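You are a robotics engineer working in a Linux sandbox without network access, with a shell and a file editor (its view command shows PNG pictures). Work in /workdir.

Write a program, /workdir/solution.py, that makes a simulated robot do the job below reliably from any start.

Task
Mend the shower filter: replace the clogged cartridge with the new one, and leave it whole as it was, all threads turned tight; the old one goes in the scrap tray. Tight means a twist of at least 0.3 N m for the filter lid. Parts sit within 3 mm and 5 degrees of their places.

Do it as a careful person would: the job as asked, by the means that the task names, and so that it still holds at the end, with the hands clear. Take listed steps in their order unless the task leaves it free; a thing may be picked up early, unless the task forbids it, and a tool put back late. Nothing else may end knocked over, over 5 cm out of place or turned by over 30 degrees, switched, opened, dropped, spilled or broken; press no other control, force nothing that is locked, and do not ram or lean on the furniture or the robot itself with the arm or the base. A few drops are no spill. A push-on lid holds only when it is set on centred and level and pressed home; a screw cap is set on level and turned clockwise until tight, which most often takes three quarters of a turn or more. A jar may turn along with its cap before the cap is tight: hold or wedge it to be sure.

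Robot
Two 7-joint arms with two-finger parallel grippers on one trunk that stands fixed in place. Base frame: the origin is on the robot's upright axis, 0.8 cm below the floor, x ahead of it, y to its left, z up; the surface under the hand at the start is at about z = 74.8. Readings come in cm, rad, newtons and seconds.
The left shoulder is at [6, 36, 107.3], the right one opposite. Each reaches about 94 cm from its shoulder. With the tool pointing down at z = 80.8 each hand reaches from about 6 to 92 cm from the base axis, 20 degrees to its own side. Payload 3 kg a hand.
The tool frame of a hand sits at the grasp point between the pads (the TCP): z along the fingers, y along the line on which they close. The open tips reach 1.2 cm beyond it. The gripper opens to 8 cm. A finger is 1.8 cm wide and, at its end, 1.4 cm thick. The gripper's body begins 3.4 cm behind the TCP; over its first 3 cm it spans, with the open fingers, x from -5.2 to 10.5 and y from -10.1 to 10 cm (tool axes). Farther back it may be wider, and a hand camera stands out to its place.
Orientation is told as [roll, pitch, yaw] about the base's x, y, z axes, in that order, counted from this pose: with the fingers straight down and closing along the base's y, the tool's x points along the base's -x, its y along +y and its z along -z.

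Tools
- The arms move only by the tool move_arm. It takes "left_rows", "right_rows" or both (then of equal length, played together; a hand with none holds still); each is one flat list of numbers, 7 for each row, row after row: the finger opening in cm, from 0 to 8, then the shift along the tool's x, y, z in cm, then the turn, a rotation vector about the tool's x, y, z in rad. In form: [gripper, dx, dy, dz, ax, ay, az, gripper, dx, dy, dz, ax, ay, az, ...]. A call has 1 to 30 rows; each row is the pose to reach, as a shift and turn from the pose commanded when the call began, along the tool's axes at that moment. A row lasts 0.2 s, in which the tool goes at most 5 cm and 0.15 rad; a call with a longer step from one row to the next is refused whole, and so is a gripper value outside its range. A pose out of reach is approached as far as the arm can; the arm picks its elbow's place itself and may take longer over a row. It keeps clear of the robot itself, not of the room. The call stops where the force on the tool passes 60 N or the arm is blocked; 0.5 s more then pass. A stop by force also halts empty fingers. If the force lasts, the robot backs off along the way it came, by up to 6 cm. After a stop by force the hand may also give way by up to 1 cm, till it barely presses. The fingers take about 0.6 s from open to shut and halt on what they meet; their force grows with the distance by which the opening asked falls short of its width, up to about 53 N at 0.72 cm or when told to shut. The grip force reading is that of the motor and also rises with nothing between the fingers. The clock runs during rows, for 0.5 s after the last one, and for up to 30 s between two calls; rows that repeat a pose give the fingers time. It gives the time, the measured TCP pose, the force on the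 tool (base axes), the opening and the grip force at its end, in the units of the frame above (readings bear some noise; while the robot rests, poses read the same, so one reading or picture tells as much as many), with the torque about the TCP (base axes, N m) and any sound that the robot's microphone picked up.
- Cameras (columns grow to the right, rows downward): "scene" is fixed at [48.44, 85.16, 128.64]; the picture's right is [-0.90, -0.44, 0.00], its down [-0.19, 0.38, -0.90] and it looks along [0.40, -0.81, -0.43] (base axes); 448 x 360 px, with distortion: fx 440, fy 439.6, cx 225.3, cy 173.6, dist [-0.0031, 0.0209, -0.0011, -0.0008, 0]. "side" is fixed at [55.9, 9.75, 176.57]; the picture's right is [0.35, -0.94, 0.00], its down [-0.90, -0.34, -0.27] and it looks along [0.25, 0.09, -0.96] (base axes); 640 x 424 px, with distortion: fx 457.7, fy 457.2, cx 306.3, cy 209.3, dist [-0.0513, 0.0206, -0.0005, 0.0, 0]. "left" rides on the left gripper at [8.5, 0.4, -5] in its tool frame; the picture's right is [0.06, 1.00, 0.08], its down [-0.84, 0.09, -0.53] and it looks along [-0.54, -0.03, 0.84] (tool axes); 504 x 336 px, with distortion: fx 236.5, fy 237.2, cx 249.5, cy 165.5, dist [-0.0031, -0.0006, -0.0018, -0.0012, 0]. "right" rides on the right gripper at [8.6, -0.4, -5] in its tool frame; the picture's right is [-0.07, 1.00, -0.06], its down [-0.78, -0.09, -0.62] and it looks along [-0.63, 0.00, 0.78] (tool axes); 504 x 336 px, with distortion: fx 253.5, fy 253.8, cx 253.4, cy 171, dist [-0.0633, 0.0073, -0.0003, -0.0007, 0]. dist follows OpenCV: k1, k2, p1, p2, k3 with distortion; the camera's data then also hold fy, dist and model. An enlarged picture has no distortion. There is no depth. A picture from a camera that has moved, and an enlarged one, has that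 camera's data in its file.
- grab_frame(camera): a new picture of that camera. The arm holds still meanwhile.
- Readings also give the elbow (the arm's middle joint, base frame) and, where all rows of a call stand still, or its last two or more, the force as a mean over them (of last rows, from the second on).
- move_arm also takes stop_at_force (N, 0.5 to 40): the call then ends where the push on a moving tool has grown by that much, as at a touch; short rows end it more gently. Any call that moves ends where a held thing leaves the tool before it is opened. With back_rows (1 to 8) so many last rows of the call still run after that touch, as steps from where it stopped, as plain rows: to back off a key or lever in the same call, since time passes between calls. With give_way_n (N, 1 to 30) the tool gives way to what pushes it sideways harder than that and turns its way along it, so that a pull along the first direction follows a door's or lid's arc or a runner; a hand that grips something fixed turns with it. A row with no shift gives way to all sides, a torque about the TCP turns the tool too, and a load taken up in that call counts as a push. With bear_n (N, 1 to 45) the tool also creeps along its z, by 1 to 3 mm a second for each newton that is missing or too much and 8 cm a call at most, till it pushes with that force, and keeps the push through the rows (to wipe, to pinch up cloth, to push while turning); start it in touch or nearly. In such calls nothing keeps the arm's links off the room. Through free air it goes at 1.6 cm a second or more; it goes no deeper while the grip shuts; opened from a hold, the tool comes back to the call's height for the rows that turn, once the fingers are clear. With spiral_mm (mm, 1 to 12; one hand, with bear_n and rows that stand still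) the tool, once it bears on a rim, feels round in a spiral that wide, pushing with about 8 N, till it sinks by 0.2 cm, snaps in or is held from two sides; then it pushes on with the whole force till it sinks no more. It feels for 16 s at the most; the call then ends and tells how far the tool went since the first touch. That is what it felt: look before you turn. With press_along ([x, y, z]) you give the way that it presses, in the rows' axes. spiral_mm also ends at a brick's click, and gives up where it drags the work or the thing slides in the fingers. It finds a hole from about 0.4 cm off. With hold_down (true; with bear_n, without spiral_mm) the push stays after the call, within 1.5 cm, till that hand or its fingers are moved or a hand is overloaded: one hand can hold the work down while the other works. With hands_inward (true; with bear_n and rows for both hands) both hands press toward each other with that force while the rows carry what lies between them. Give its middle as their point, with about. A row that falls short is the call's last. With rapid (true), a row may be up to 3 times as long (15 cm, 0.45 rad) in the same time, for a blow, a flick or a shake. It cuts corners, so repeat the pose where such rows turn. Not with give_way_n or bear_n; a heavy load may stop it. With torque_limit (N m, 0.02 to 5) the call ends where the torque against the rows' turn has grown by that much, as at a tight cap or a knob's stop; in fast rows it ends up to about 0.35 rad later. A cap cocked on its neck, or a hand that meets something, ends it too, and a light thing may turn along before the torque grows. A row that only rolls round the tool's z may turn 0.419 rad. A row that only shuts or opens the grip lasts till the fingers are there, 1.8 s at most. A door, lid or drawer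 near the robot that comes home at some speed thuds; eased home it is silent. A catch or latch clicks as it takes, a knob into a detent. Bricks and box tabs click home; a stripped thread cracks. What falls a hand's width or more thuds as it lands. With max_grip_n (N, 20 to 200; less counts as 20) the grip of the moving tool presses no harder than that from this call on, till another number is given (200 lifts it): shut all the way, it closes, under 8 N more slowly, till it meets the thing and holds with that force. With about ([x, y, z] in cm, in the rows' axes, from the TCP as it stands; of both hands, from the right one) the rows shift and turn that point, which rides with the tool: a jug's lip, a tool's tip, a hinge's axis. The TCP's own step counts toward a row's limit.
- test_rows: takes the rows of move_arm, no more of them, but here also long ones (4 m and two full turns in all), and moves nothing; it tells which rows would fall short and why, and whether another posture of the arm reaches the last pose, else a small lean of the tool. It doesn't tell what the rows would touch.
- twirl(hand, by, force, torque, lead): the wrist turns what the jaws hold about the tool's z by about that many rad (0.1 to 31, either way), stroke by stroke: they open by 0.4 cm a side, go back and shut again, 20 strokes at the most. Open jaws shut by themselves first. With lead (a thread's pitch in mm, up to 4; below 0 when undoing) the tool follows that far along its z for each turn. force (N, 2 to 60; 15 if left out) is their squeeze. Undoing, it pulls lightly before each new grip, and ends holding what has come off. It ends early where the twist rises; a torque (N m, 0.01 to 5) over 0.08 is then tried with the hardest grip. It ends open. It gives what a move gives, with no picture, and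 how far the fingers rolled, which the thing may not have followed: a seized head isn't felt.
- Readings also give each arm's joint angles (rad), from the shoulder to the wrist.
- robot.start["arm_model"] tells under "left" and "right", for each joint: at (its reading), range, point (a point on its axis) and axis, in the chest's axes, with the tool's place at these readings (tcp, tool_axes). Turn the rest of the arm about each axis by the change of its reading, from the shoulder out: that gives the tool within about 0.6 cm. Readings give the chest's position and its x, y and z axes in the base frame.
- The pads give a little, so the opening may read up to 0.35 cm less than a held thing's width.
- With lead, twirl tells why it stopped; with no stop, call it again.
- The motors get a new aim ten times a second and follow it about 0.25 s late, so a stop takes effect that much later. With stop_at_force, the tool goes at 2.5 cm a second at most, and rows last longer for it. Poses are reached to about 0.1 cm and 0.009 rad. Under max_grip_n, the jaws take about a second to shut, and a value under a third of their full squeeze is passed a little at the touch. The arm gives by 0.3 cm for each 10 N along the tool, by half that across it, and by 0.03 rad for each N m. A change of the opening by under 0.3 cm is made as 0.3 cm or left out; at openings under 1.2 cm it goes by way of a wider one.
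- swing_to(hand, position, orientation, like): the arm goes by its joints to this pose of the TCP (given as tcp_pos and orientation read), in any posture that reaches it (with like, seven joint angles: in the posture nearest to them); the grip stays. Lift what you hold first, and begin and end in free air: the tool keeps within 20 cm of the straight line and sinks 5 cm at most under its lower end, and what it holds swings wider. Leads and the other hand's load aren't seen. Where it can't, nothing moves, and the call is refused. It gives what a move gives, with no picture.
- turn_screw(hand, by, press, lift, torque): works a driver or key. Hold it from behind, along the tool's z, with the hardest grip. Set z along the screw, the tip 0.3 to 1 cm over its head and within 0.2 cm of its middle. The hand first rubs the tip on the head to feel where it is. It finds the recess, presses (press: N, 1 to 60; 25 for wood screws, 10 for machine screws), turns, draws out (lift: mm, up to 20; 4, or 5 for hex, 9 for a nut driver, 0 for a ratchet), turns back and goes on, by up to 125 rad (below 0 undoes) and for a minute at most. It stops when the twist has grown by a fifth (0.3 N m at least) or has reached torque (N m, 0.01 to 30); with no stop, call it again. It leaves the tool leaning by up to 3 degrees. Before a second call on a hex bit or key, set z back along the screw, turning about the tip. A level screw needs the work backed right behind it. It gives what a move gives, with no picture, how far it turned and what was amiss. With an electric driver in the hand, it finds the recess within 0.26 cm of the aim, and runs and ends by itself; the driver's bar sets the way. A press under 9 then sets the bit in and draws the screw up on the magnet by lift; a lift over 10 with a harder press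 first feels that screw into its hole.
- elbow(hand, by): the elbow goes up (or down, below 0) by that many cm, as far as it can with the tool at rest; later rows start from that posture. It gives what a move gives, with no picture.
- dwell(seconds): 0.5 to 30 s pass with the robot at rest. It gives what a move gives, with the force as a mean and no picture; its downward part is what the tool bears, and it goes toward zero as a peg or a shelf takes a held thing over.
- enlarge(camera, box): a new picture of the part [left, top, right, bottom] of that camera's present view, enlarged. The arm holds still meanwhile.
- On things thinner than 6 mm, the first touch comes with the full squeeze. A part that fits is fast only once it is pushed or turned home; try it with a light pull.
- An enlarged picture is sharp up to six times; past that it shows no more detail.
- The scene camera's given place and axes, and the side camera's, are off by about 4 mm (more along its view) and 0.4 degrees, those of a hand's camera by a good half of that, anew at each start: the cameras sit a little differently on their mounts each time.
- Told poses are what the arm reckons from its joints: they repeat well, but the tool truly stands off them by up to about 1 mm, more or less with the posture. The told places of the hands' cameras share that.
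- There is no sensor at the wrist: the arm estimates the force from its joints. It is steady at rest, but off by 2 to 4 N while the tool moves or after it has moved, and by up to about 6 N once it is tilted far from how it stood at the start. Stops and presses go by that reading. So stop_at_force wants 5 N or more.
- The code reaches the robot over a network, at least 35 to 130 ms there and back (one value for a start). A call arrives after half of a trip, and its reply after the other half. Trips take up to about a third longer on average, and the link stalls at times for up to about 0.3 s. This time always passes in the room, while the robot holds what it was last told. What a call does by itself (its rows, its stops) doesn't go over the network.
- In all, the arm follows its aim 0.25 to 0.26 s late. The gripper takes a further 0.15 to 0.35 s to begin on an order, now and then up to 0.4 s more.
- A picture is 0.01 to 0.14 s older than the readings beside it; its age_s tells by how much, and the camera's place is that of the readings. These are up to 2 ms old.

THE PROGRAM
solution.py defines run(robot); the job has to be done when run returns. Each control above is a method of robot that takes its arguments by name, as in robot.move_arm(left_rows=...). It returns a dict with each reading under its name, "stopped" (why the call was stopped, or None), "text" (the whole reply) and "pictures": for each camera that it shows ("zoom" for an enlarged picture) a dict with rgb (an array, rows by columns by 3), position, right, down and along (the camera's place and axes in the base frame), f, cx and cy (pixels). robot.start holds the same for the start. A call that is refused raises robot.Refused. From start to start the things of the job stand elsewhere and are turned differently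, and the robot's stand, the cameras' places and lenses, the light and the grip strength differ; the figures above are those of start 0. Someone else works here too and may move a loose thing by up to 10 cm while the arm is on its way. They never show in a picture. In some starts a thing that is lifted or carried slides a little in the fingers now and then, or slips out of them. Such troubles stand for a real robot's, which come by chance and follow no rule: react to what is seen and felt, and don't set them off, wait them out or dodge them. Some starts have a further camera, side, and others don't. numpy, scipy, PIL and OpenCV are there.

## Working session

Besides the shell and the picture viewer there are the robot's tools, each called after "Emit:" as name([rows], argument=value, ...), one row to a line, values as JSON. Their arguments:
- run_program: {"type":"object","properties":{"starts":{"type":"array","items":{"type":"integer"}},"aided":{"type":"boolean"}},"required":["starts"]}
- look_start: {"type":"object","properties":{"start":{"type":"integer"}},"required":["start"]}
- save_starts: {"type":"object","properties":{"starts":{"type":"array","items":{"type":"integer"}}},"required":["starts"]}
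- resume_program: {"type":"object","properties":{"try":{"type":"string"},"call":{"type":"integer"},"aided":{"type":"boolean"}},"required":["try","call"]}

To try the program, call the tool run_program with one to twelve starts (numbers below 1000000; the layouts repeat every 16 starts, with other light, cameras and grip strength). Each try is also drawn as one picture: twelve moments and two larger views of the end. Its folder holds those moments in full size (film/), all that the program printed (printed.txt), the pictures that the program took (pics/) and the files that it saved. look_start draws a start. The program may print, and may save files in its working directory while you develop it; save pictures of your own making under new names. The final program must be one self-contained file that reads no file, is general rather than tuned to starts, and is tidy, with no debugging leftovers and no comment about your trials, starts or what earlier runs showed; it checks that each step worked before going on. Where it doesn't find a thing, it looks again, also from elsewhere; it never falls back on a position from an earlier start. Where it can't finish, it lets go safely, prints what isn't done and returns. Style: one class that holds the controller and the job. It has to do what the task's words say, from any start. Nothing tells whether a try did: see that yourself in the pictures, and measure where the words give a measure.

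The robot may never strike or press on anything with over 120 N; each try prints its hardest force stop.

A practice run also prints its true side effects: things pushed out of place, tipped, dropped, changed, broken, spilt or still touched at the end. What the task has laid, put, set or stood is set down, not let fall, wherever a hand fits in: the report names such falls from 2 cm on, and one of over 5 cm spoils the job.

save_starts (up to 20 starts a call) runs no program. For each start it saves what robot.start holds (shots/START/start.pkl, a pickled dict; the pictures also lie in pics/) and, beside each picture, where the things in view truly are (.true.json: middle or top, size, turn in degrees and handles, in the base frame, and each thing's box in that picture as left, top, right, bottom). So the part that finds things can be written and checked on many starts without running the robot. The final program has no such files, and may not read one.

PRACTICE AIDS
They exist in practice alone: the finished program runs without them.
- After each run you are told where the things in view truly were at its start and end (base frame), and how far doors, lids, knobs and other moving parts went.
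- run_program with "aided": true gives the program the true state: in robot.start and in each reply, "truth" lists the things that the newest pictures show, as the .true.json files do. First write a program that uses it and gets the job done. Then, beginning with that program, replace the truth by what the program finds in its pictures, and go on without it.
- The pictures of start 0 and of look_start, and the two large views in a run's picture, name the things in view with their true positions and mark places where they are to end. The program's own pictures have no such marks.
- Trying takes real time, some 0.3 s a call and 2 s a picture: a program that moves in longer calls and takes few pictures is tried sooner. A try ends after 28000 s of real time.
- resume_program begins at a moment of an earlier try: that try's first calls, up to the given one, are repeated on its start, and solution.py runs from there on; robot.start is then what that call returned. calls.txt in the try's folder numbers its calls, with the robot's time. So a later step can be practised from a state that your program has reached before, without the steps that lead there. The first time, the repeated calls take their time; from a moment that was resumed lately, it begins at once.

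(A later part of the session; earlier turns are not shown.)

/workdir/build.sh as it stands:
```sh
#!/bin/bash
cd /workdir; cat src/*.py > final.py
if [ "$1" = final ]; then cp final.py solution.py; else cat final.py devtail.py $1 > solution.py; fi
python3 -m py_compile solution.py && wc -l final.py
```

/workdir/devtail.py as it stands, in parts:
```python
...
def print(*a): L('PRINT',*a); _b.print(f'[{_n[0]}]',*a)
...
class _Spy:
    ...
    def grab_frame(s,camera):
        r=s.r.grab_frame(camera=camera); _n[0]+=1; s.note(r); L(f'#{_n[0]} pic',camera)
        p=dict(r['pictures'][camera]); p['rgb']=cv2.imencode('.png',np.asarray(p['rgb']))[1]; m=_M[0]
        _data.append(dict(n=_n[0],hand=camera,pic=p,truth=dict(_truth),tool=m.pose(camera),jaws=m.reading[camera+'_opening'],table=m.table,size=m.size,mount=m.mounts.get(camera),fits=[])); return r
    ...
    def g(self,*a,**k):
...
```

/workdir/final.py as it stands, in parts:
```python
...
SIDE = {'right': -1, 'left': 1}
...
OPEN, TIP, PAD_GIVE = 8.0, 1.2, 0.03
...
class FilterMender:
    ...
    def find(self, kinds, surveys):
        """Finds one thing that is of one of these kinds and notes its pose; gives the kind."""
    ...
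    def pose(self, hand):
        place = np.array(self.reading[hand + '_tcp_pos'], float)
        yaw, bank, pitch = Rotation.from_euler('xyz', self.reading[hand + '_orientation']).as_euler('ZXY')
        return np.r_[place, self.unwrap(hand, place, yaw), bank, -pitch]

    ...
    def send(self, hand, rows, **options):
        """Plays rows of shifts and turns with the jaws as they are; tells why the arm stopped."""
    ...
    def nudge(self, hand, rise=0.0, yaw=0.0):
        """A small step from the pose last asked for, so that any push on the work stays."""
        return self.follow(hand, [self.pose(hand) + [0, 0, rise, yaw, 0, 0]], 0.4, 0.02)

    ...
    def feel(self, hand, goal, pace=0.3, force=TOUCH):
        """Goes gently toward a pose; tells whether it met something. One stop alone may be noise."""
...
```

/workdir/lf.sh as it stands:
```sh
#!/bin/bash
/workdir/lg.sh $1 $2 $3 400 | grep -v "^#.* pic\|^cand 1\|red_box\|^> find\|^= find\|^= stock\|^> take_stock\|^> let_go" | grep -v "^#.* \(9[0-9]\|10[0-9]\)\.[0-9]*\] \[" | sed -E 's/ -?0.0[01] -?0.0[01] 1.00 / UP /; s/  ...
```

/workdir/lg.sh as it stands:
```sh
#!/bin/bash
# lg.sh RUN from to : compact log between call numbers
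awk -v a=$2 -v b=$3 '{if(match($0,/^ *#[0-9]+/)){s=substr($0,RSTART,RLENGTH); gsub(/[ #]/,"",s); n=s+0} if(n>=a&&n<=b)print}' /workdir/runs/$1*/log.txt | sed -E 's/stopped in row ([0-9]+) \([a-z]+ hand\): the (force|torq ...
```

View /workdir/v/a.png

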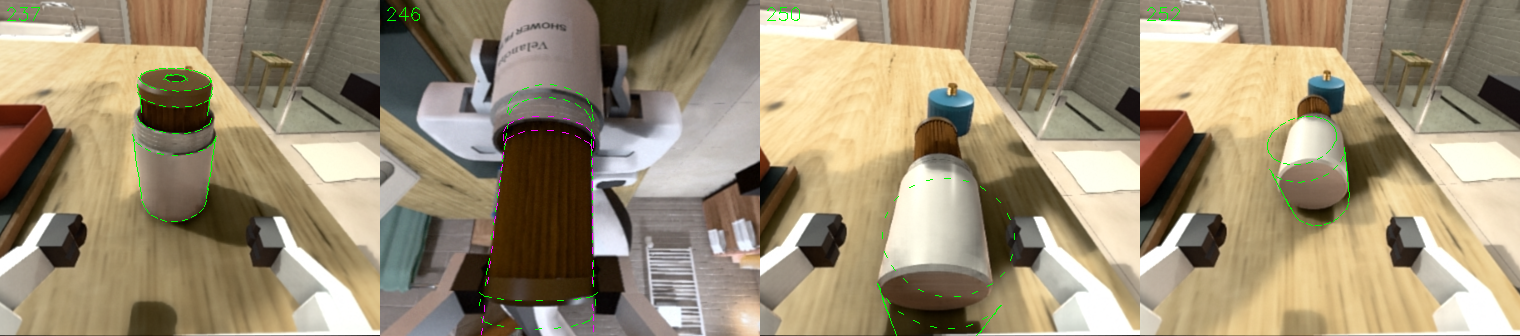

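```bash
cd /workdir && cat > sz.py <<'E'
import re,glob,sys,collections
o=[]
for f in sorted(sum([glob.glob(f'runs/{p}*/log.txt') for p in sys.argv[1:]],[])):
    s=open(f).read()
    for r in re.finditer(r'> pull_old',s):
        seg=s[r.end():]; k=seg.find('= fit old')
        if k<0 or k>3000: continue
        m=re.findall(r'#(\d+) t\S+ r n(\d+) .* F \[(\S+), (\S+), (\S+)\].* o ([\d.]+)(.*)',seg[:k])[-1]
        o.append((float(m[4]),f[5:18],m[0],m[2],m[3],m[6][:40]))
print(len(o),sorted(o)[:8])
E
python3 sz.py 02 03 04[0-3] | cut -c1-1500; ./lf.sh 043_start120 205 243 150 | head -60
```

```text
55 [(-26.7, '043_start132/', '245', '2.2', '-0.4', ' '), (-16.9, '022_start0/lo', '129', '4.8', '-0.7', ' '), (-10.9, '022_start5/lo', '130', '0.6', '0.6', ' '), (-6.9, '022_start2/lo', '137', '1.4', '0.5', ' '), (-6.1, '022_start4/lo', '144', '-2.9', '-1.0', ' '), (-6.0, '022_start8/lo', '133', '-0.2', '-0.6', ' '), (-5.6, '022_start3/lo', '136', '0.8', '-1.6', ' '), (-4.3, '043_start125/', '159', '1.0', '-0.2', ' ')]
#205 l n24 [66.0 0.33 87.35] [-0.007 -0.126 -0.295] F [1.0 -0.8 1.1] tw -0.09 o 3.99 STOP8 force
#206 l n3 [65.95 0.33 88.17] [-0.005 -0.127 -0.295] F [1.4 -1.2 -1.0] tw -0.03 o 3.98 
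#207 l n1 [66.06 0.95 88.19] [0.003 -0.122 -0.295] F [2.1 0.1 -0.7] tw 0.03 o 3.98 
#208 l n19 [66.05 0.88 87.38] [0.0 -0.124 -0.293] F [2.0 -0.2 -1.3] tw -0.10 o 3.98 STOP5 force
#209 l n24 [66.05 0.89 87.38] [0.0 -0.124 -0.295] F [1.7 -0.8 -0.4] tw -0.10 o 3.98 STOP4 force
#210 l n24 [66.08 0.89 87.36] [0.0 -0.124 -0.295] F [2.1 -2.3 0.3] tw -0.10 o 3.98 STOP6 force
#211 l n24 [66.1 0.88 87.35] [0.0 -0.124 -0.295] F [1.6 -1.3 -1.6] tw -0.07 o 3.98 STOP9 force
#212 l n3 [66.08 0.93 88.14] [0.0 -0.124 -0.295] F [1.8 -0.4 -1.7] tw -0.06 o 3.98 
#213 l n1 [65.43 0.62 88.19] [0.0 -0.124 -0.295] F [3.2 -0.1 -1.1] tw -0.08 o 3.98 
#214 l n19 [65.5 0.56 87.31] [0.0 -0.124 -0.293] F [0.8 0.4 0.8] tw -0.04 o 3.98 STOP5 force
#215 l n24 [65.5 0.55 87.31] [0.0 -0.124 -0.295] F [1.1 0.6 1.4] tw -0.01 o 3.98 STOP3 force
#216 l n24 [65.52 0.54 87.29] [0.0 -0.126 -0.295] F [1.6 -0.4 1.3] tw -0.09 o 3.98 STOP6 force
#217 l n24 [65.55 0.52 87.28] [0.0 -0.126 -0.295] F [1.0 -0.8 -0.1] tw -0.08 o 3.98 STOP8 force
#218 l n3 [65.48 0.55 88.13] [0.0 -0.126 -0.295] F [2.4 -0.2 -0.9] tw -0.03 o 3.98 
#219 l n1 [66.19 0.5 88.11] [0.0 -0.126 -0.293] F [2.5 -1.9 -1.0] tw -0.08 o 3.98 
#220 l n19 [66.26 0.49 87.28] [0.0 -0.128 -0.293] F [1.0 -1.5 0.6] tw -0.08 o 3.98 STOP5 force
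#221 l n24 [66.29 0.46 87.28] [0.0 -0.128 -0.295] F [1.8 -2.0 1.1] tw -0.06 o 3.98 STOP4 force
#222 l n24 [66.3 0.42 87.28] [0.0 -0.126 -0.295] F [1.7 -0.9 0.0] tw -0.12 o 3.98 STOP7 force
#223 l n24 [66.25 0.42 87.23] [0.0 -0.126 -0.295] F [1.3 0.2 -0.3] tw -0.04 o 3.98 STOP9 force
#224 l n3 [66.11 0.5 88.11] [0.0 -0.128 -0.295] F [0.4 -0.1 -1.9] tw -0.13 o 3.98 
#225 l n1 [65.72 1.09 88.09] [0.0 -0.126 -0.295] F [2.3 -2.3 -0.9] tw -0.08 o 3.98 
#226 l n19 [65.81 1.06 87.22] [0.0 -0.128 -0.293] F [-0.5 -2.3 0.4] tw -0.10 o 3.98 STOP5 force
#227 l n24 [65.75 1.1 87.25] [0.0 -0.126 -0.295] F [1.2 -1.7 0.6] tw -0.03 o 3.98 STOP3 force
#228 l n24 [65.8 1.08 87.24] [0.0 -0.126 -0.295] F [1.6 -0.6 1.3] tw -0.08 o 3.98 STOP7 force
#229 l n24 [65.83 1.09 87.21] [0.0 -0.128 -0.295] F [0.8 -0.2 1.5] tw -0.12 o 3.98 STOP9 force
#230 l n3 [65.7 1.17 88.07] [0.0 -0.126 -0.293] F [1.1 -1.9 -1.0] tw -0.08 o 3.98 
#231 l n1 [65.61 0.26 88.11] [0.0 -0.126 -0.293] F [1.3 0.8 -0.6] tw -0.01 o 3.98 
#232 l n19 [65.69 0.18 87.2] [0.0 -0.126 -0.293] F [2.2 -0.4 1.3] tw -0.08 o 3.98 STOP5 force
#233 l n24 [65.7 0.18 87.2] [0.0 -0.126 -0.295] F [2.5 -0.2 2.1] tw -0.03 o 3.98 STOP4 force
#234 l n23 [65.72 0.13 87.19] [0.0 -0.126 -0.295] F [1.4 -0.7 0.5] tw -0.01 o 3.98 STOP7 force
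#235 l n24 [65.74 0.11 87.16] [0.0 -0.126 -0.295] F [1.3 -0.9 -0.4] tw 0.04 o 3.97 STOP9 force
#236 l n3 [65.62 0.18 88.01] [0.0 -0.126 -0.295] F [-0.8 -1.7 -2.7] tw -0.02 o 3.97 
#237 l n1 [66.43 0.88 87.99] [0.0 -0.126 -0.295] F [2.6 -0.2 -1.2] tw -0.04 o 3.97 
#238 l n18 [66.5 0.85 87.16] [0.0 -0.128 -0.293] F [1.3 -1.5 0.8] tw -0.04 o 3.97 STOP5 force
#239 l n24 [66.45 0.87 87.16] [0.0 -0.126 -0.293] F [0.8 -0.7 0.4] tw -0.05 o 3.97 STOP4 force
#240 l n23 [66.48 0.81 87.15] [0.0 -0.126 -0.295] F [-0.4 0.3 1.8] tw -0.07 o 3.97 STOP7 force
#241 l n24 [66.49 0.79 87.13] [0.0 -0.126 -0.304] F [1.4 -0.9 0.8] tw -0.03 o 3.97 STOP9 force
#242 l n3 [66.45 0.89 87.98] [0.0 -0.126 -0.304] F [1.6 -2.8 -0.3] tw -0.03 o 3.97 
PRINT Setback: the new cartridge does not go on the housing.
#243 l n3 [66.45 0.9 87.97] [0.0 -0.126 -0.304] F [1.6 -2.9 -0.4] tw -0.04 o 3.97 
```

```bash
cd /workdir && ./lf.sh 043_start120 178 197 150 | cut -c1-140 | head -32; ./lf.sh 043_start120 243 250 150 | grep '^='; echo; ./lf.sh 043_start126 340 360 150 | cut -c1-140 | head -36; ./lf.sh 043_start126 407 412 150 | grep '^='
```

```text
#178 l n13 [81.09 13.23 87.79] [0.005 -0.119 -0.295] F [1.2 -0.1 0.2] tw -0.09 o 7.98 
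= rest new ([81.48 13.14 74.54 UP 0.90 0.00],0.44) T [81.4 13.1] foot 74.5 tilt 0 yaw 65.0
#180 l n1 [81.43 13.09 86.26] [-0.003 -0.117 -0.295] F [2.2 -0.1 0.9] tw -0.09 o 7.98 
#181 l n10 [81.45 13.12 81.71] [-0.005 -0.126 -0.295] F [0.6 -1.3 0.9] tw -0.06 o 7.98 
= rest new ([81.47 13.17 74.60 UP 0.90 0.00],0.38) T [81.4 13.1] foot 74.5 tilt 0 yaw 65.0
#183 l n3 [81.48 13.13 81.73] [-0.005 -0.126 -0.295] F [1.0 -0.5 0.9] tw -0.02 o 3.99 
> lift
#184 l n3 [81.46 13.13 83.37] [-0.005 -0.126 -0.295] F [1.0 -0.4 -1.7] tw -0.07 o 3.99 
= fit new ([81.38 13.13 76.25 UP 0.90 0.00],0.40) T [81.4 13.1] foot 76.2 tilt 0 yaw 65.0
= fit new ([81.38 13.13 76.25 UP 0.90 0.00],0.40) T [81.4 13.1] foot 76.2 tilt 0 yaw 65.0
#186 l n24 [66.84 1.03 89.73] [0.002 -0.119 -0.295] F [1.7 -0.5 -0.2] tw -0.12 o 3.99 
#187 l n1 [65.9 0.42 89.63] [0.002 -0.127 -0.295] F [1.3 -0.8 -0.5] tw -0.13 o 3.99 
= fit new ([65.87 0.48 82.51 UP 0.90 0.00],0.40) T [65.8 0.4] foot 82.4 tilt 0 yaw 65.0
= fit new ([65.85 0.48 82.51 UP 0.90 0.00],0.40) T [65.8 0.4] foot 82.4 tilt 0 yaw 65.0
= fit flank ([65.81 0.72 73.42 UP 0.90 0.00],0.44) T [65.8 0.7] foot 73.4 tilt 0 yaw -47.0
#189 l n1 [65.97 0.65 89.69] [0.0 -0.127 -0.293] F [2.1 -0.9 0.9] tw -0.12 o 3.99 
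#190 l n23 [65.94 0.64 87.51] [0.002 -0.127 -0.295] F [1.4 -1.1 0.6] tw -0.10 o 3.99 STOP8 force
#191 l n24 [65.93 0.64 87.51] [0.0 -0.127 -0.295] F [1.8 -0.4 0.3] tw -0.12 o 3.99 STOP4 force
#192 l n24 [65.92 0.62 87.46] [0.002 -0.127 -0.295] F [1.7 -1.0 -0.1] tw -0.07 o 3.99 STOP7 force
#193 l n24 [65.95 0.6 87.45] [0.0 -0.127 -0.295] F [0.7 -1.2 1.8] tw -0.18 o 3.99 STOP8 force
#194 l n3 [65.89 0.65 88.27] [0.0 -0.127 -0.295] F [0.9 0.5 -1.9] tw -0.17 o 3.99 
#195 l n1 [65.64 0.78 88.3] [0.0 -0.127 -0.295] F [-0.5 0.2 -2.6] tw -0.09 o 3.99 
#196 l n19 [65.76 0.76 87.45] [0.0 -0.129 -0.295] F [2.5 -0.7 1.6] tw -0.15 o 3.99 STOP5 force
#197 l n24 [65.75 0.76 87.46] [0.002 -0.128 -0.295] F [1.0 -1.0 0.6] tw -0.14 o 3.99 STOP4 force
= fit new ([66.34 0.98 80.84 UP 0.90 0.00],0.30) T [66.2 1.0] foot 80.7 tilt 2 yaw 62.0
= fit new ([66.25 1.02 80.85 0.03 -0.01 1.00 0.90 0.00],0.37) T [66.2 1.0] foot 80.7 tilt 2 yaw 62.0
= fit new ([66.31 -8.23 76.93 UP 0.90 0.00],0.19) T [66.1 -8.2] foot 76.8 tilt 1 yaw 62.0
= fit new ([64.25 -7.57 76.64 0.26 -0.07 0.96 0.90 0.00],0.29) T [66.1 -8.2] foot 76.8 tilt 1 yaw 62.0

= rest old ([81.38 -5.16 75.35 UP 0.94 0.00],0.44) T [81.5 -5.2] foot 75.3 tilt 0 yaw 79.0
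> insert_new
> put_on new
> take new [63.95 -0.17] False
#343 l n8 [75.08 29.73 88.59] [-0.002 0.005 -0.087] F [-0.9 -1.2 0.9] tw -0.05 o 8.02 
= rest new ([75.07 29.72 74.86 UP 0.94 0.00],0.50) T [75.0 29.7] foot 74.9 tilt 0 yaw 92.0
#345 l n1 [75.07 29.65 86.89] [0.004 -0.007 -0.096] F [-0.9 0.8 2.9] tw -0.07 o 8.02 
#346 l n9 [75.06 29.8 82.38] [-0.002 -0.003 -0.091] F [-0.4 0.4 2.6] tw -0.12 o 8.02 
= rest new ([74.98 29.71 74.96 UP 0.94 0.00],0.39) T [75.0 29.7] foot 74.9 tilt 0 yaw 92.0
#348 l n3 [75.03 29.77 82.41] [0.0 0.003 -0.093] F [-0.3 -0.9 3.3] tw -0.08 o 4.22 
> lift
#349 l n3 [75.02 29.76 83.98] [0.0 0.003 -0.093] F [-0.1 0.8 1.0] tw 0.05 o 4.22 
= fit new ([75.08 29.79 76.46 UP 0.94 0.00],0.40) T [75.0 29.7] foot 76.5 tilt 0 yaw 92.0
= fit new ([75.09 29.79 76.50 UP 0.94 0.00],0.41) T [75.0 29.7] foot 76.5 tilt 0 yaw 92.0
#351 l n24 [67.11 8.24 84.48] [0.0 0.003 -0.093] F [-0.4 0.2 3.2] tw -0.08 o 4.22 
= fit new ([63.84 -0.20 83.27 UP 0.94 0.00],0.41) T [63.9 -0.3] foot 83.3 tilt 0 yaw 93.0
= fit new ([63.79 -0.19 83.25 UP 0.94 0.00],0.42) T [63.9 -0.3] foot 83.3 tilt 0 yaw 93.0
= fit flank ([63.87 -0.08 73.70 UP 0.94 0.00],0.53) T [63.9 -0.1] foot 73.7 tilt 0 yaw 96.0
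#355 l n24 [63.93 -0.14 88.42] [0.0 0.003 -0.093] F [0.2 -0.5 3.7] tw -0.02 o 4.22 STOP8 force
#356 l n24 [63.97 -0.17 88.42] [0.0 0.003 -0.093] F [0.5 -1.0 3.5] tw -0.01 o 4.22 STOP3 force
#357 l n24 [64.01 -0.22 88.39] [0.0 0.003 -0.093] F [0.0 -0.3 2.5] tw 0.03 o 4.22 STOP7 force
#358 l n24 [64.0 -0.17 88.37] [0.0 0.003 -0.093] F [1.7 -0.8 3.2] tw -0.01 o 4.22 STOP9 force
#359 l n3 [63.9 -0.02 89.23] [0.0 0.003 -0.093] F [-1.0 -1.0 0.1] tw 0.06 o 4.22 
#360 l n1 [63.81 0.01 89.25] [0.0 0.003 -0.093] F [-1.2 -0.5 0.1] tw 0.03 o 4.22 
= fit new ([64.43 0.14 81.69 UP 0.94 0.00],0.31) T [64.3 0.1] foot 81.5 tilt 2 yaw 96.0
= fit new ([64.19 0.16 81.58 0.04 -0.00 1.00 0.94 0.00],0.41) T [64.3 0.1] foot 81.5 tilt 2 yaw 96.0
= fit new ([60.38 8.10 77.15 UP 0.94 0.00],0.22) T [60.4 8.0] foot 77.1 tilt 0 yaw 96.0
= fit new ([57.87 8.31 76.75 0.33 -0.03 0.94 0.94 0.00],0.27) T [60.4 8.0] foot 77.1 tilt 0 yaw 96.0
```

```bash
cd /workdir && cat > hook_peel.py <<'E'
def ramp(m,h,w,n): m.send(h,np.outer(np.linspace(0,1,n+1)[1:],w))
def _hook(m):
    def mend():
        R=m.robot.r
        for h in SIDE: m.jaws[h]=0 if m.reading[h+'_opening']<7 else OPEN
        def st(name,h):
            T={t['name']:t for t in R.grab_frame(camera=h)['truth'] if 'centre' in t}
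            print(name,m.pose(h).round(2),m.reading[h+'_force'],[(t['centre'][:2],t['foot_top_z'][0],t['tilt'],t['yaw']) for k,t in T.items() if k in('filter housing','new cartridge' if h=='left' else 'clogged cartridge')])
        if m.jaws['right']==0:
            h='right'; st('s',h)
            for y in (.1,.1,.1,-.3,-.3,.3): m.nudge(h,yaw=y); st('yaw',h)
        else:
            h='left'; st('s',h); t=m.pose(h)
            p=R.enlarge(camera=h,box=[170,130,330,236])['pictures']['zoom']; cv2.imwrite('z1.png',np.asarray(p['rgb'])[...,::-1])
            for k in range(8):
                m.nudge(h,rise=.9); m.nudge(h,yaw=.07); g=m.pose(h); g[2]=t[2]-2
                hit=m.feel(h,g); st('try',h)
                if not hit: break
    m.mend=mend
E
./build.sh hook_peel.py
```

```text
1195 final.py
```

Emit:
resume_program(try="043_start120", call=193, aided=true)

```text
start 120: the program ran to its end; ended at 472 s after 42 calls; force stops 0; side effects: filter housing was pushed out of place; filter new is still touched; picture: runs/053_start120/film.png
truly, at the start (base frame, cm): new cartridge middle [81.4, 13.1, 78.9], turned 65.0 degrees; filter lid middle [80.6, -5.6, 83.4], turned -91.0 degrees; scrap tray top [82.7, -21.6, 74.9], turned 85.0 degrees; filter housing middle [80.6, -5.6, 78.2], turned -91.0 degrees; scrap tray middle [82.7, -21.6, 76.0], turned 85.0 degrees
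truly, at the end (base frame, cm): new cartridge middle [65.8, 0.6, 84.5], turned 96.0 degrees; filter lid middle [64.5, -19.8, 76.0], turned 15.0 degrees; clogged cartridge middle [81.9, -21.4, 79.2], turned -46.0 degrees; scrap tray top [82.8, -21.6, 74.9], turned 85.0 degrees; filter housing middle [65.7, 0.5, 77.1], turned -16.0 degrees; shower filter kit board middle [83.9, -5.1, 74.0], turned -95.0 degrees; scrap tray middle [82.8, -21.6, 76.0], turned 85.0 degrees; filter leaflet middle [108.7, -4.9, 86.7], turned -83.0 degrees
[0] s [65.93  0.59 87.43 -0.3   0.    0.13] [0.7, -1.2, 1.8] [([65.8, 0.6], 80.2, 0, 64.0), ([65.8, 0.6], 73.4, 0, -47.0)]
[4] try [65.93  0.63 87.43 -0.23  0.    0.13] [0.2, -0.2, 1.2] [([65.8, 0.6], 80.2, 0, 68.0), ([65.7, 0.6], 73.4, 0, -43.0)]
[8] try [65.96  0.64 87.44 -0.16  0.    0.13] [0.0, -1.4, 1.2] [([65.8, 0.6], 80.2, 0, 72.0), ([65.8, 0.7], 73.4, 0, -39.0)]
[12] try [65.92  0.61 87.44 -0.09  0.    0.13] [0.8, -1.1, -0.6] [([65.8, 0.6], 80.2, 1, 76.0), ([65.7, 0.6], 73.4, 0, -36.0)]
[16] try [ 6.594e+01  6.000e-01  8.743e+01 -2.000e-02  0.000e+00  1.300e-01] [1.0, 1.3, 0.9] [([65.8, 0.6], 80.2, 1, 80.0), ([65.7, 0.6], 73.4, 0, -32.0)]
[20] try [ 6.597e+01  6.000e-01  8.743e+01  5.000e-02 -0.000e+00  1.300e-01] [1.4, 0.3, -0.2] [([65.8, 0.6], 80.2, 1, 84.0), ([65.7, 0.6], 73.4, 0, -28.0)]
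[24] try [65.9   0.57 87.43  0.13 -0.    0.13] [0.8, -1.0, 0.8] [([65.8, 0.6], 80.2, 1, 88.0), ([65.7, 0.6], 73.4, 0, -24.0)]
[28] try [65.98  0.58 87.44  0.19 -0.    0.13] [-0.2, -1.6, 0.9] [([65.8, 0.5], 80.2, 1, 91.0), ([65.7, 0.5], 73.4, 0, -20.0)]
[32] try [65.93  0.6  87.44  0.26 -0.    0.13] [1.5, -0.9, 0.9] [([65.8, 0.6], 80.2, 1, 96.0), ([65.7, 0.5], 73.4, 0, -16.0)]
```

Emit:
resume_program(try="043_start132", call=245, aided=true)

```text
start 132: the program ran to its end; ended at 595 s after 13 calls; force stops 0; side effects: filter housing was pushed out of place; filter housing is still touched; filter old is still touched; picture: runs/054_start132/film.png
truly, at the start (base frame, cm): new cartridge middle [75.3, 31.4, 80.3], turned -102.0 degrees; filter lid middle [80.3, 11.8, 85.5], turned 15.0 degrees; scrap tray top [83.8, -3.6, 75.9], turned 97.0 degrees
truly, at the end (base frame, cm): new cartridge middle [75.3, 31.4, 80.3], turned -102.0 degrees; filter lid middle [64.3, -21.1, 77.4], turned 70.0 degrees; clogged cartridge middle [65.7, -0.5, 89.5], turned 29.0 degrees; scrap tray top [83.8, -3.6, 75.9], turned 97.0 degrees; filter housing middle [65.6, -0.4, 81.6], turned 29.0 degrees; scrap tray middle [83.8, -3.6, 77.0], turned 97.0 degrees; shower filter kit board middle [81.4, 14.0, 75.0], turned -83.0 degrees; sauna pail kit board middle [73.8, 13.1, 48.8], turned -83.0 degrees; pale stave middle [63.0, 26.9, 54.3], turned 7.0 degrees; dark stave middle [62.3, 32.2, 54.3], turned 7.0 degrees; filter leaflet middle [104.0, 18.4, 87.7], turned -98.0 degrees
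[0] s [65.55 -0.58 93.29  1.57 -0.    0.59] [2.2, -0.4, -26.7] [([65.6, -0.5], 84.0, 1, 29.0), ([65.8, -0.6], 78.7, 1, 28.0)]
[1] yaw [65.64 -0.61 93.49  1.66  0.    0.6 ] [2.4, 0.3, -22.2] [([65.7, -0.5], 84.2, 1, 34.0), ([65.9, -0.6], 78.4, 1, 28.0)]
[2] yaw [65.65 -0.7  94.13  1.77 -0.    0.6 ] [0.3, 0.0, -0.1] [([65.7, -0.6], 84.8, 1, 41.0), ([65.6, -0.5], 77.5, 1, 28.0)]
[3] yaw [65.67 -0.7  94.03  1.85  0.    0.6 ] [-1.1, 1.3, 1.8] [([65.7, -0.6], 84.7, 0, 45.0), ([65.7, -0.4], 77.4, 1, 29.0)]
[4] yaw [65.63 -0.72 94.03  1.59  0.    0.61] [0.1, 0.4, -1.3] [([65.7, -0.6], 84.7, 0, 30.0), ([65.6, -0.4], 77.4, 1, 27.0)]
[5] yaw [65.55 -0.69 94.05  1.28  0.    0.6 ] [-0.2, 0.7, -0.4] [([65.7, -0.6], 84.8, 0, 13.0), ([65.6, -0.4], 77.4, 1, 27.0)]
[6] yaw [65.63 -0.69 94.08  1.56  0.    0.6 ] [0.5, 0.5, 0.3] [([65.7, -0.5], 84.8, 0, 29.0), ([65.6, -0.4], 77.4, 1, 29.0)]
```

```bash
cd /workdir && for r in 120 126; do grep -A14 '> press_home' runs/043_start$r/log.txt | sed -E 's/stopped in row ([0-9]+) \([a-z]+ hand\): the (force|torque)/STOP\1/; s/^ +//' | cut -c1-165 | head -14; echo; done; grep -E '^ *#' runs/054_start132/log.txt | grep -v pic | cut -c1-120
cat > hook_peel.py <<'E'
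def ramp(m,h,w,n): m.send(h,np.outer(np.linspace(0,1,n+1)[1:],w))
def _hook(m):
    def mend():
        R=m.robot.r; np.set_printoptions(suppress=True)
        for h in SIDE: m.jaws[h]=0 if m.reading[h+'_opening']<7 else OPEN
        def st(name,h):
            T={t['name']:t for t in R.grab_frame(camera=h)['truth'] if 'centre' in t}
            print(name,m.pose(h).round(2),m.reading[h+'_force'],[(t['centre'][:2],t['foot_top_z'][0],t['tilt'],t['yaw']) for k,t in T.items() if k in('filter housing','new cartridge' if h=='left' else 'clogged cartridge')])
        h='left'; st('s',h); t=m.pose(h)
        m.nudge(h,rise=-1.0); st('press',h)
        for y in (.1,.1,.1,-.3,-.3,.3): m.nudge(h,yaw=y); st('yaw',h)
        for k in range(3): m.nudge(h,rise=-.4); st('press',h)
    m.mend=mend
E
./build.sh hook_peel.py; python3 -c "
import cv2; a=cv2.imread('runs/053_start120/z1.png'); cv2.imwrite('v/a.png',a)"
```

```text
> press_home
#270 t562.2 r n17 [61.98, -30.95, 104.47] [-0.003, -0.005, 0.002] F [0.9, 1.4, -1.0] tw -0.21 o 7.94 
#271 t566.3 l n18 [65.98, -8.26, 89.39] [0.003, 0.0, -0.635] F [1.7, -2.0, 1.6] tw -0.14 o 7.96 
#272 pic left
= fit_resting loaded ([66.09 -8.18 73.46 0.00 0.00 1.00 0.90 2.52],0.41) truth@272 [66.1, -8.2] foot 73.4 tilt 0 yaw -50.0 | part@272 foot 76.6 yaw 61.0
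#273 t568.4 l n3 [65.99, -8.22, 89.4] [0.003, -0.002, -0.635] F [1.5, -1.9, 1.5] tw -0.16 o 0.0 
#274 t569.2 l n1 [66.05, -8.27, 89.41] [0.003, -0.002, -0.635] F [0.4, -2.3, 0.5] tw -0.17 o 0.0 
#275 t572.2 l n22 [66.09, -8.19, 86.67] [-0.002, 0.0, -0.636] F [0.1, -1.1, 1.0] tw -0.15 o 0.0 STOP13 on the tool changed by as much as was asked; the 
#276 t573.7 l n19 [66.17, -8.21, 86.65] [0.0, -0.005, -0.635] F [1.2, -0.5, -1.1] tw -0.15 o 0.0 STOP4 on the tool changed by as much as was asked; the c
#277 t578.4 l n24 [66.49, -8.43, 85.33] [0.002, -0.009, -0.635] F [0.3, -1.8, 1.3] tw -0.02 o 0.0 STOP21 on the tool changed by as much as was asked; the 
#278 t583.0 l n20 [66.53, -8.47, 84.08] [0.002, -0.018, -0.635] F [-0.4, 1.9, 36.4] tw -0.12 o 0.0 
#279 t584.4 l n4 [65.72, -7.94, 87.0] [-0.004, 0.016, -0.635] F [0.7, 0.6, 0.2] tw -0.18 o 0.0 
#280 t585.3 l n2 [66.06, -8.19, 89.3] [0.0, 0.002, -0.64] F [1.4, -0.1, -1.3] tw -0.10 o 0.0 
#281 t587.1 l n3 [66.06, -8.16, 89.27] [0.0, 0.003, -0.64] F [0.2, -1.6, -2.1] tw -0.15 o 8.0 

> press_home
#440 t989.7 r n17 [61.99, -30.99, 104.81] [-0.004, -0.005, 0.0] F [-0.8, 1.5, 0.2] tw -0.11 o 8.02 
#441 t992.9 l n13 [59.98, 8.11, 90.24] [0.004, 0.002, -0.478] F [-1.4, -0.9, 2.4] tw -0.15 o 7.98 
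#442 pic left
= fit_resting loaded ([60.17 8.07 73.80 0.00 0.00 1.00 0.94 2.28],0.49) truth@442 [60.2, 8.0] foot 73.7 tilt 0 yaw 99.0 | part@442 foot 76.9 yaw 96.0
#443 t995.5 l n3 [59.96, 8.12, 90.26] [0.004, 0.002, -0.476] F [-1.1, -1.0, 2.7] tw -0.16 o 0.0 
#444 t996.4 l n1 [60.18, 8.03, 90.24] [-0.002, -0.005, -0.478] F [-0.5, -1.2, 2.9] tw -0.14 o 0.0 
#445 t999.6 l n22 [60.21, 8.06, 87.38] [-0.003, -0.011, -0.476] F [-2.2, 0.0, 1.9] tw -0.10 o 0.0 STOP13 on the tool changed by as much as was asked; the 
#446 t1000.9 l n18 [60.2, 8.07, 87.37] [0.003, -0.002, -0.477] F [-0.2, 0.3, 2.2] tw -0.08 o 0.0 STOP3 on the tool changed by as much as was asked; the c
#447 t1006.3 l n24 [60.61, 7.91, 84.83] [-0.002, -0.017, -0.475] F [-0.1, 0.0, 40.3] tw -0.06 o 0.0 
#448 t1008.5 l n13 [60.8, 7.86, 84.85] [-0.002, -0.017, -0.473] F [-0.9, -1.8, 5.3] tw -0.08 o 0.0 STOP8 on the tool passed its limit at 62 N (the readings stops so 
#449 t1011.6 l n13 [60.78, 7.89, 84.84] [0.0, -0.007, -0.473] F [-2.7, 0.8, 5.6] tw 0.01 o 0.0 STOP13 on the tool changed by as much as was asked; the  stops so far:
#450 t1013.0 l n4 [60.14, 8.06, 90.27] [-0.002, 0.007, -0.482] F [-0.3, 1.0, 0.9] tw -0.02 o 0.0  stops so far: 1, the hardest at 62 N
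#451 t1015.1 l n3 [60.11, 8.06, 90.24] [-0.002, 0.009, -0.482] F [-0.5, 0.5, 0.8] tw -0.01 o 8.02  stops so far: 1, the hardest at 62 N

#1 t579.7 r n6 [65.64, -0.61, 93.49] [0.004, -0.599, 1.656] F [2.4, 0.3, -22.2] tw -0.15 o 4.39 
#2 t581.5 r n6 [65.65, -0.7, 94.13] [-0.002, -0.602, 1.768] F [0.3, 0.0, -0.1] tw 0.23 o 4.39 
#3 t583.2 r n6 [65.67, -0.7, 94.03] [0.005, -0.602, 1.848] F [-1.1, 1.3, 1.8] tw -0.48 o 4.39 
#4 t587.0 r n16 [65.63, -0.72, 94.03] [0.005, -0.606, 1.587] F [0.1, 0.4, -1.3] tw 0.74 o 4.39 
#5 t590.9 r n16 [65.55, -0.69, 94.05] [0.002, -0.6, 1.278] F [-0.2, 0.7, -0.4] tw 0.41 o 4.39 
#6 t594.6 r n16 [65.63, -0.69, 94.08] [0.004, -0.6, 1.554] F [0.5, 0.5, 0.3] tw -0.50 o 4.39 
1195 final.py
```

Emit:
resume_program(try="043_start120", call=193, aided=true)

```text
start 120: the program ran to its end; ended at 447 s after 21 calls; force stops 0; side effects: filter housing was pushed out of place; filter new is still touched; picture: runs/055_start120/film.png
truly, at the start (base frame, cm): new cartridge middle [81.4, 13.1, 78.9], turned 65.0 degrees; filter lid middle [80.6, -5.6, 83.4], turned -91.0 degrees; scrap tray top [82.7, -21.6, 74.9], turned 85.0 degrees; filter housing middle [80.6, -5.6, 78.2], turned -91.0 degrees; scrap tray middle [82.7, -21.6, 76.0], turned 85.0 degrees
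truly, at the end (base frame, cm): new cartridge middle [66.0, 0.5, 84.1], turned 64.0 degrees; filter lid middle [64.5, -19.8, 76.0], turned 15.0 degrees; clogged cartridge middle [81.9, -21.4, 79.2], turned -46.0 degrees; scrap tray top [82.8, -21.6, 74.9], turned 85.0 degrees; filter housing middle [66.0, 0.5, 77.1], turned -48.0 degrees; shower filter kit board middle [83.9, -5.1, 74.0], turned -95.0 degrees; scrap tray middle [82.8, -21.6, 76.0], turned 85.0 degrees; filter leaflet middle [108.7, -4.9, 86.7], turned -83.0 degrees
[0] s [65.93  0.59 87.43 -0.3   0.    0.13] [0.7, -1.2, 1.8] [([65.8, 0.6], 80.2, 0, 64.0), ([65.8, 0.6], 73.4, 0, -47.0)]
[1] press [66.01  0.55 87.44 -0.29  0.    0.13] [-1.9, 1.3, 17.6] [([65.9, 0.6], 80.2, 0, 64.0), ([65.8, 0.6], 73.4, 0, -47.0)]
[2] yaw [66.04  0.5  87.43 -0.2   0.    0.14] [0.5, 0.0, 16.2] [([66.0, 0.5], 80.2, 1, 70.0), ([65.9, 0.5], 73.4, 0, -42.0)]
[3] yaw [66.07  0.48 87.4  -0.1   0.    0.14] [-0.5, -0.1, 15.3] [([66.0, 0.5], 80.2, 1, 75.0), ([65.9, 0.5], 73.4, 0, -36.0)]
[4] yaw [66.07  0.51 87.4  -0.   -0.    0.14] [2.3, -0.2, 14.8] [([66.0, 0.5], 80.2, 0, 81.0), ([66.0, 0.5], 73.4, 0, -31.0)]
[5] yaw [66.06  0.49 87.37 -0.3  -0.    0.14] [2.6, -1.3, 14.9] [([66.0, 0.5], 80.2, 0, 64.0), ([65.9, 0.5], 73.4, 0, -48.0)]
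[6] yaw [66.05  0.53 87.35 -0.59 -0.01  0.14] [2.7, -0.3, 14.7] [([66.0, 0.5], 80.2, 0, 47.0), ([65.9, 0.5], 73.4, 0, -65.0)]
[7] yaw [66.09  0.52 87.35 -0.3  -0.01  0.14] [3.3, 0.8, 14.7] [([66.0, 0.5], 80.1, 0, 64.0), ([66.0, 0.5], 73.4, 0, -48.0)]
[8] press [66.09  0.52 87.35 -0.3  -0.01  0.14] [3.5, 1.5, 21.1] [([66.0, 0.5], 80.1, 0, 64.0), ([66.0, 0.5], 73.4, 0, -48.0)]
[9] press [66.09  0.51 87.34 -0.3  -0.01  0.14] [0.8, 3.2, 28.1] [([66.0, 0.5], 80.1, 0, 64.0), ([66.0, 0.5], 73.4, 0, -48.0)]
[10] press [66.11  0.47 87.   -0.3  -0.01  0.14] [1.1, 1.1, 28.9] [([66.0, 0.5], 79.8, 0, 64.0), ([66.0, 0.5], 73.4, 0, -48.0)]
```

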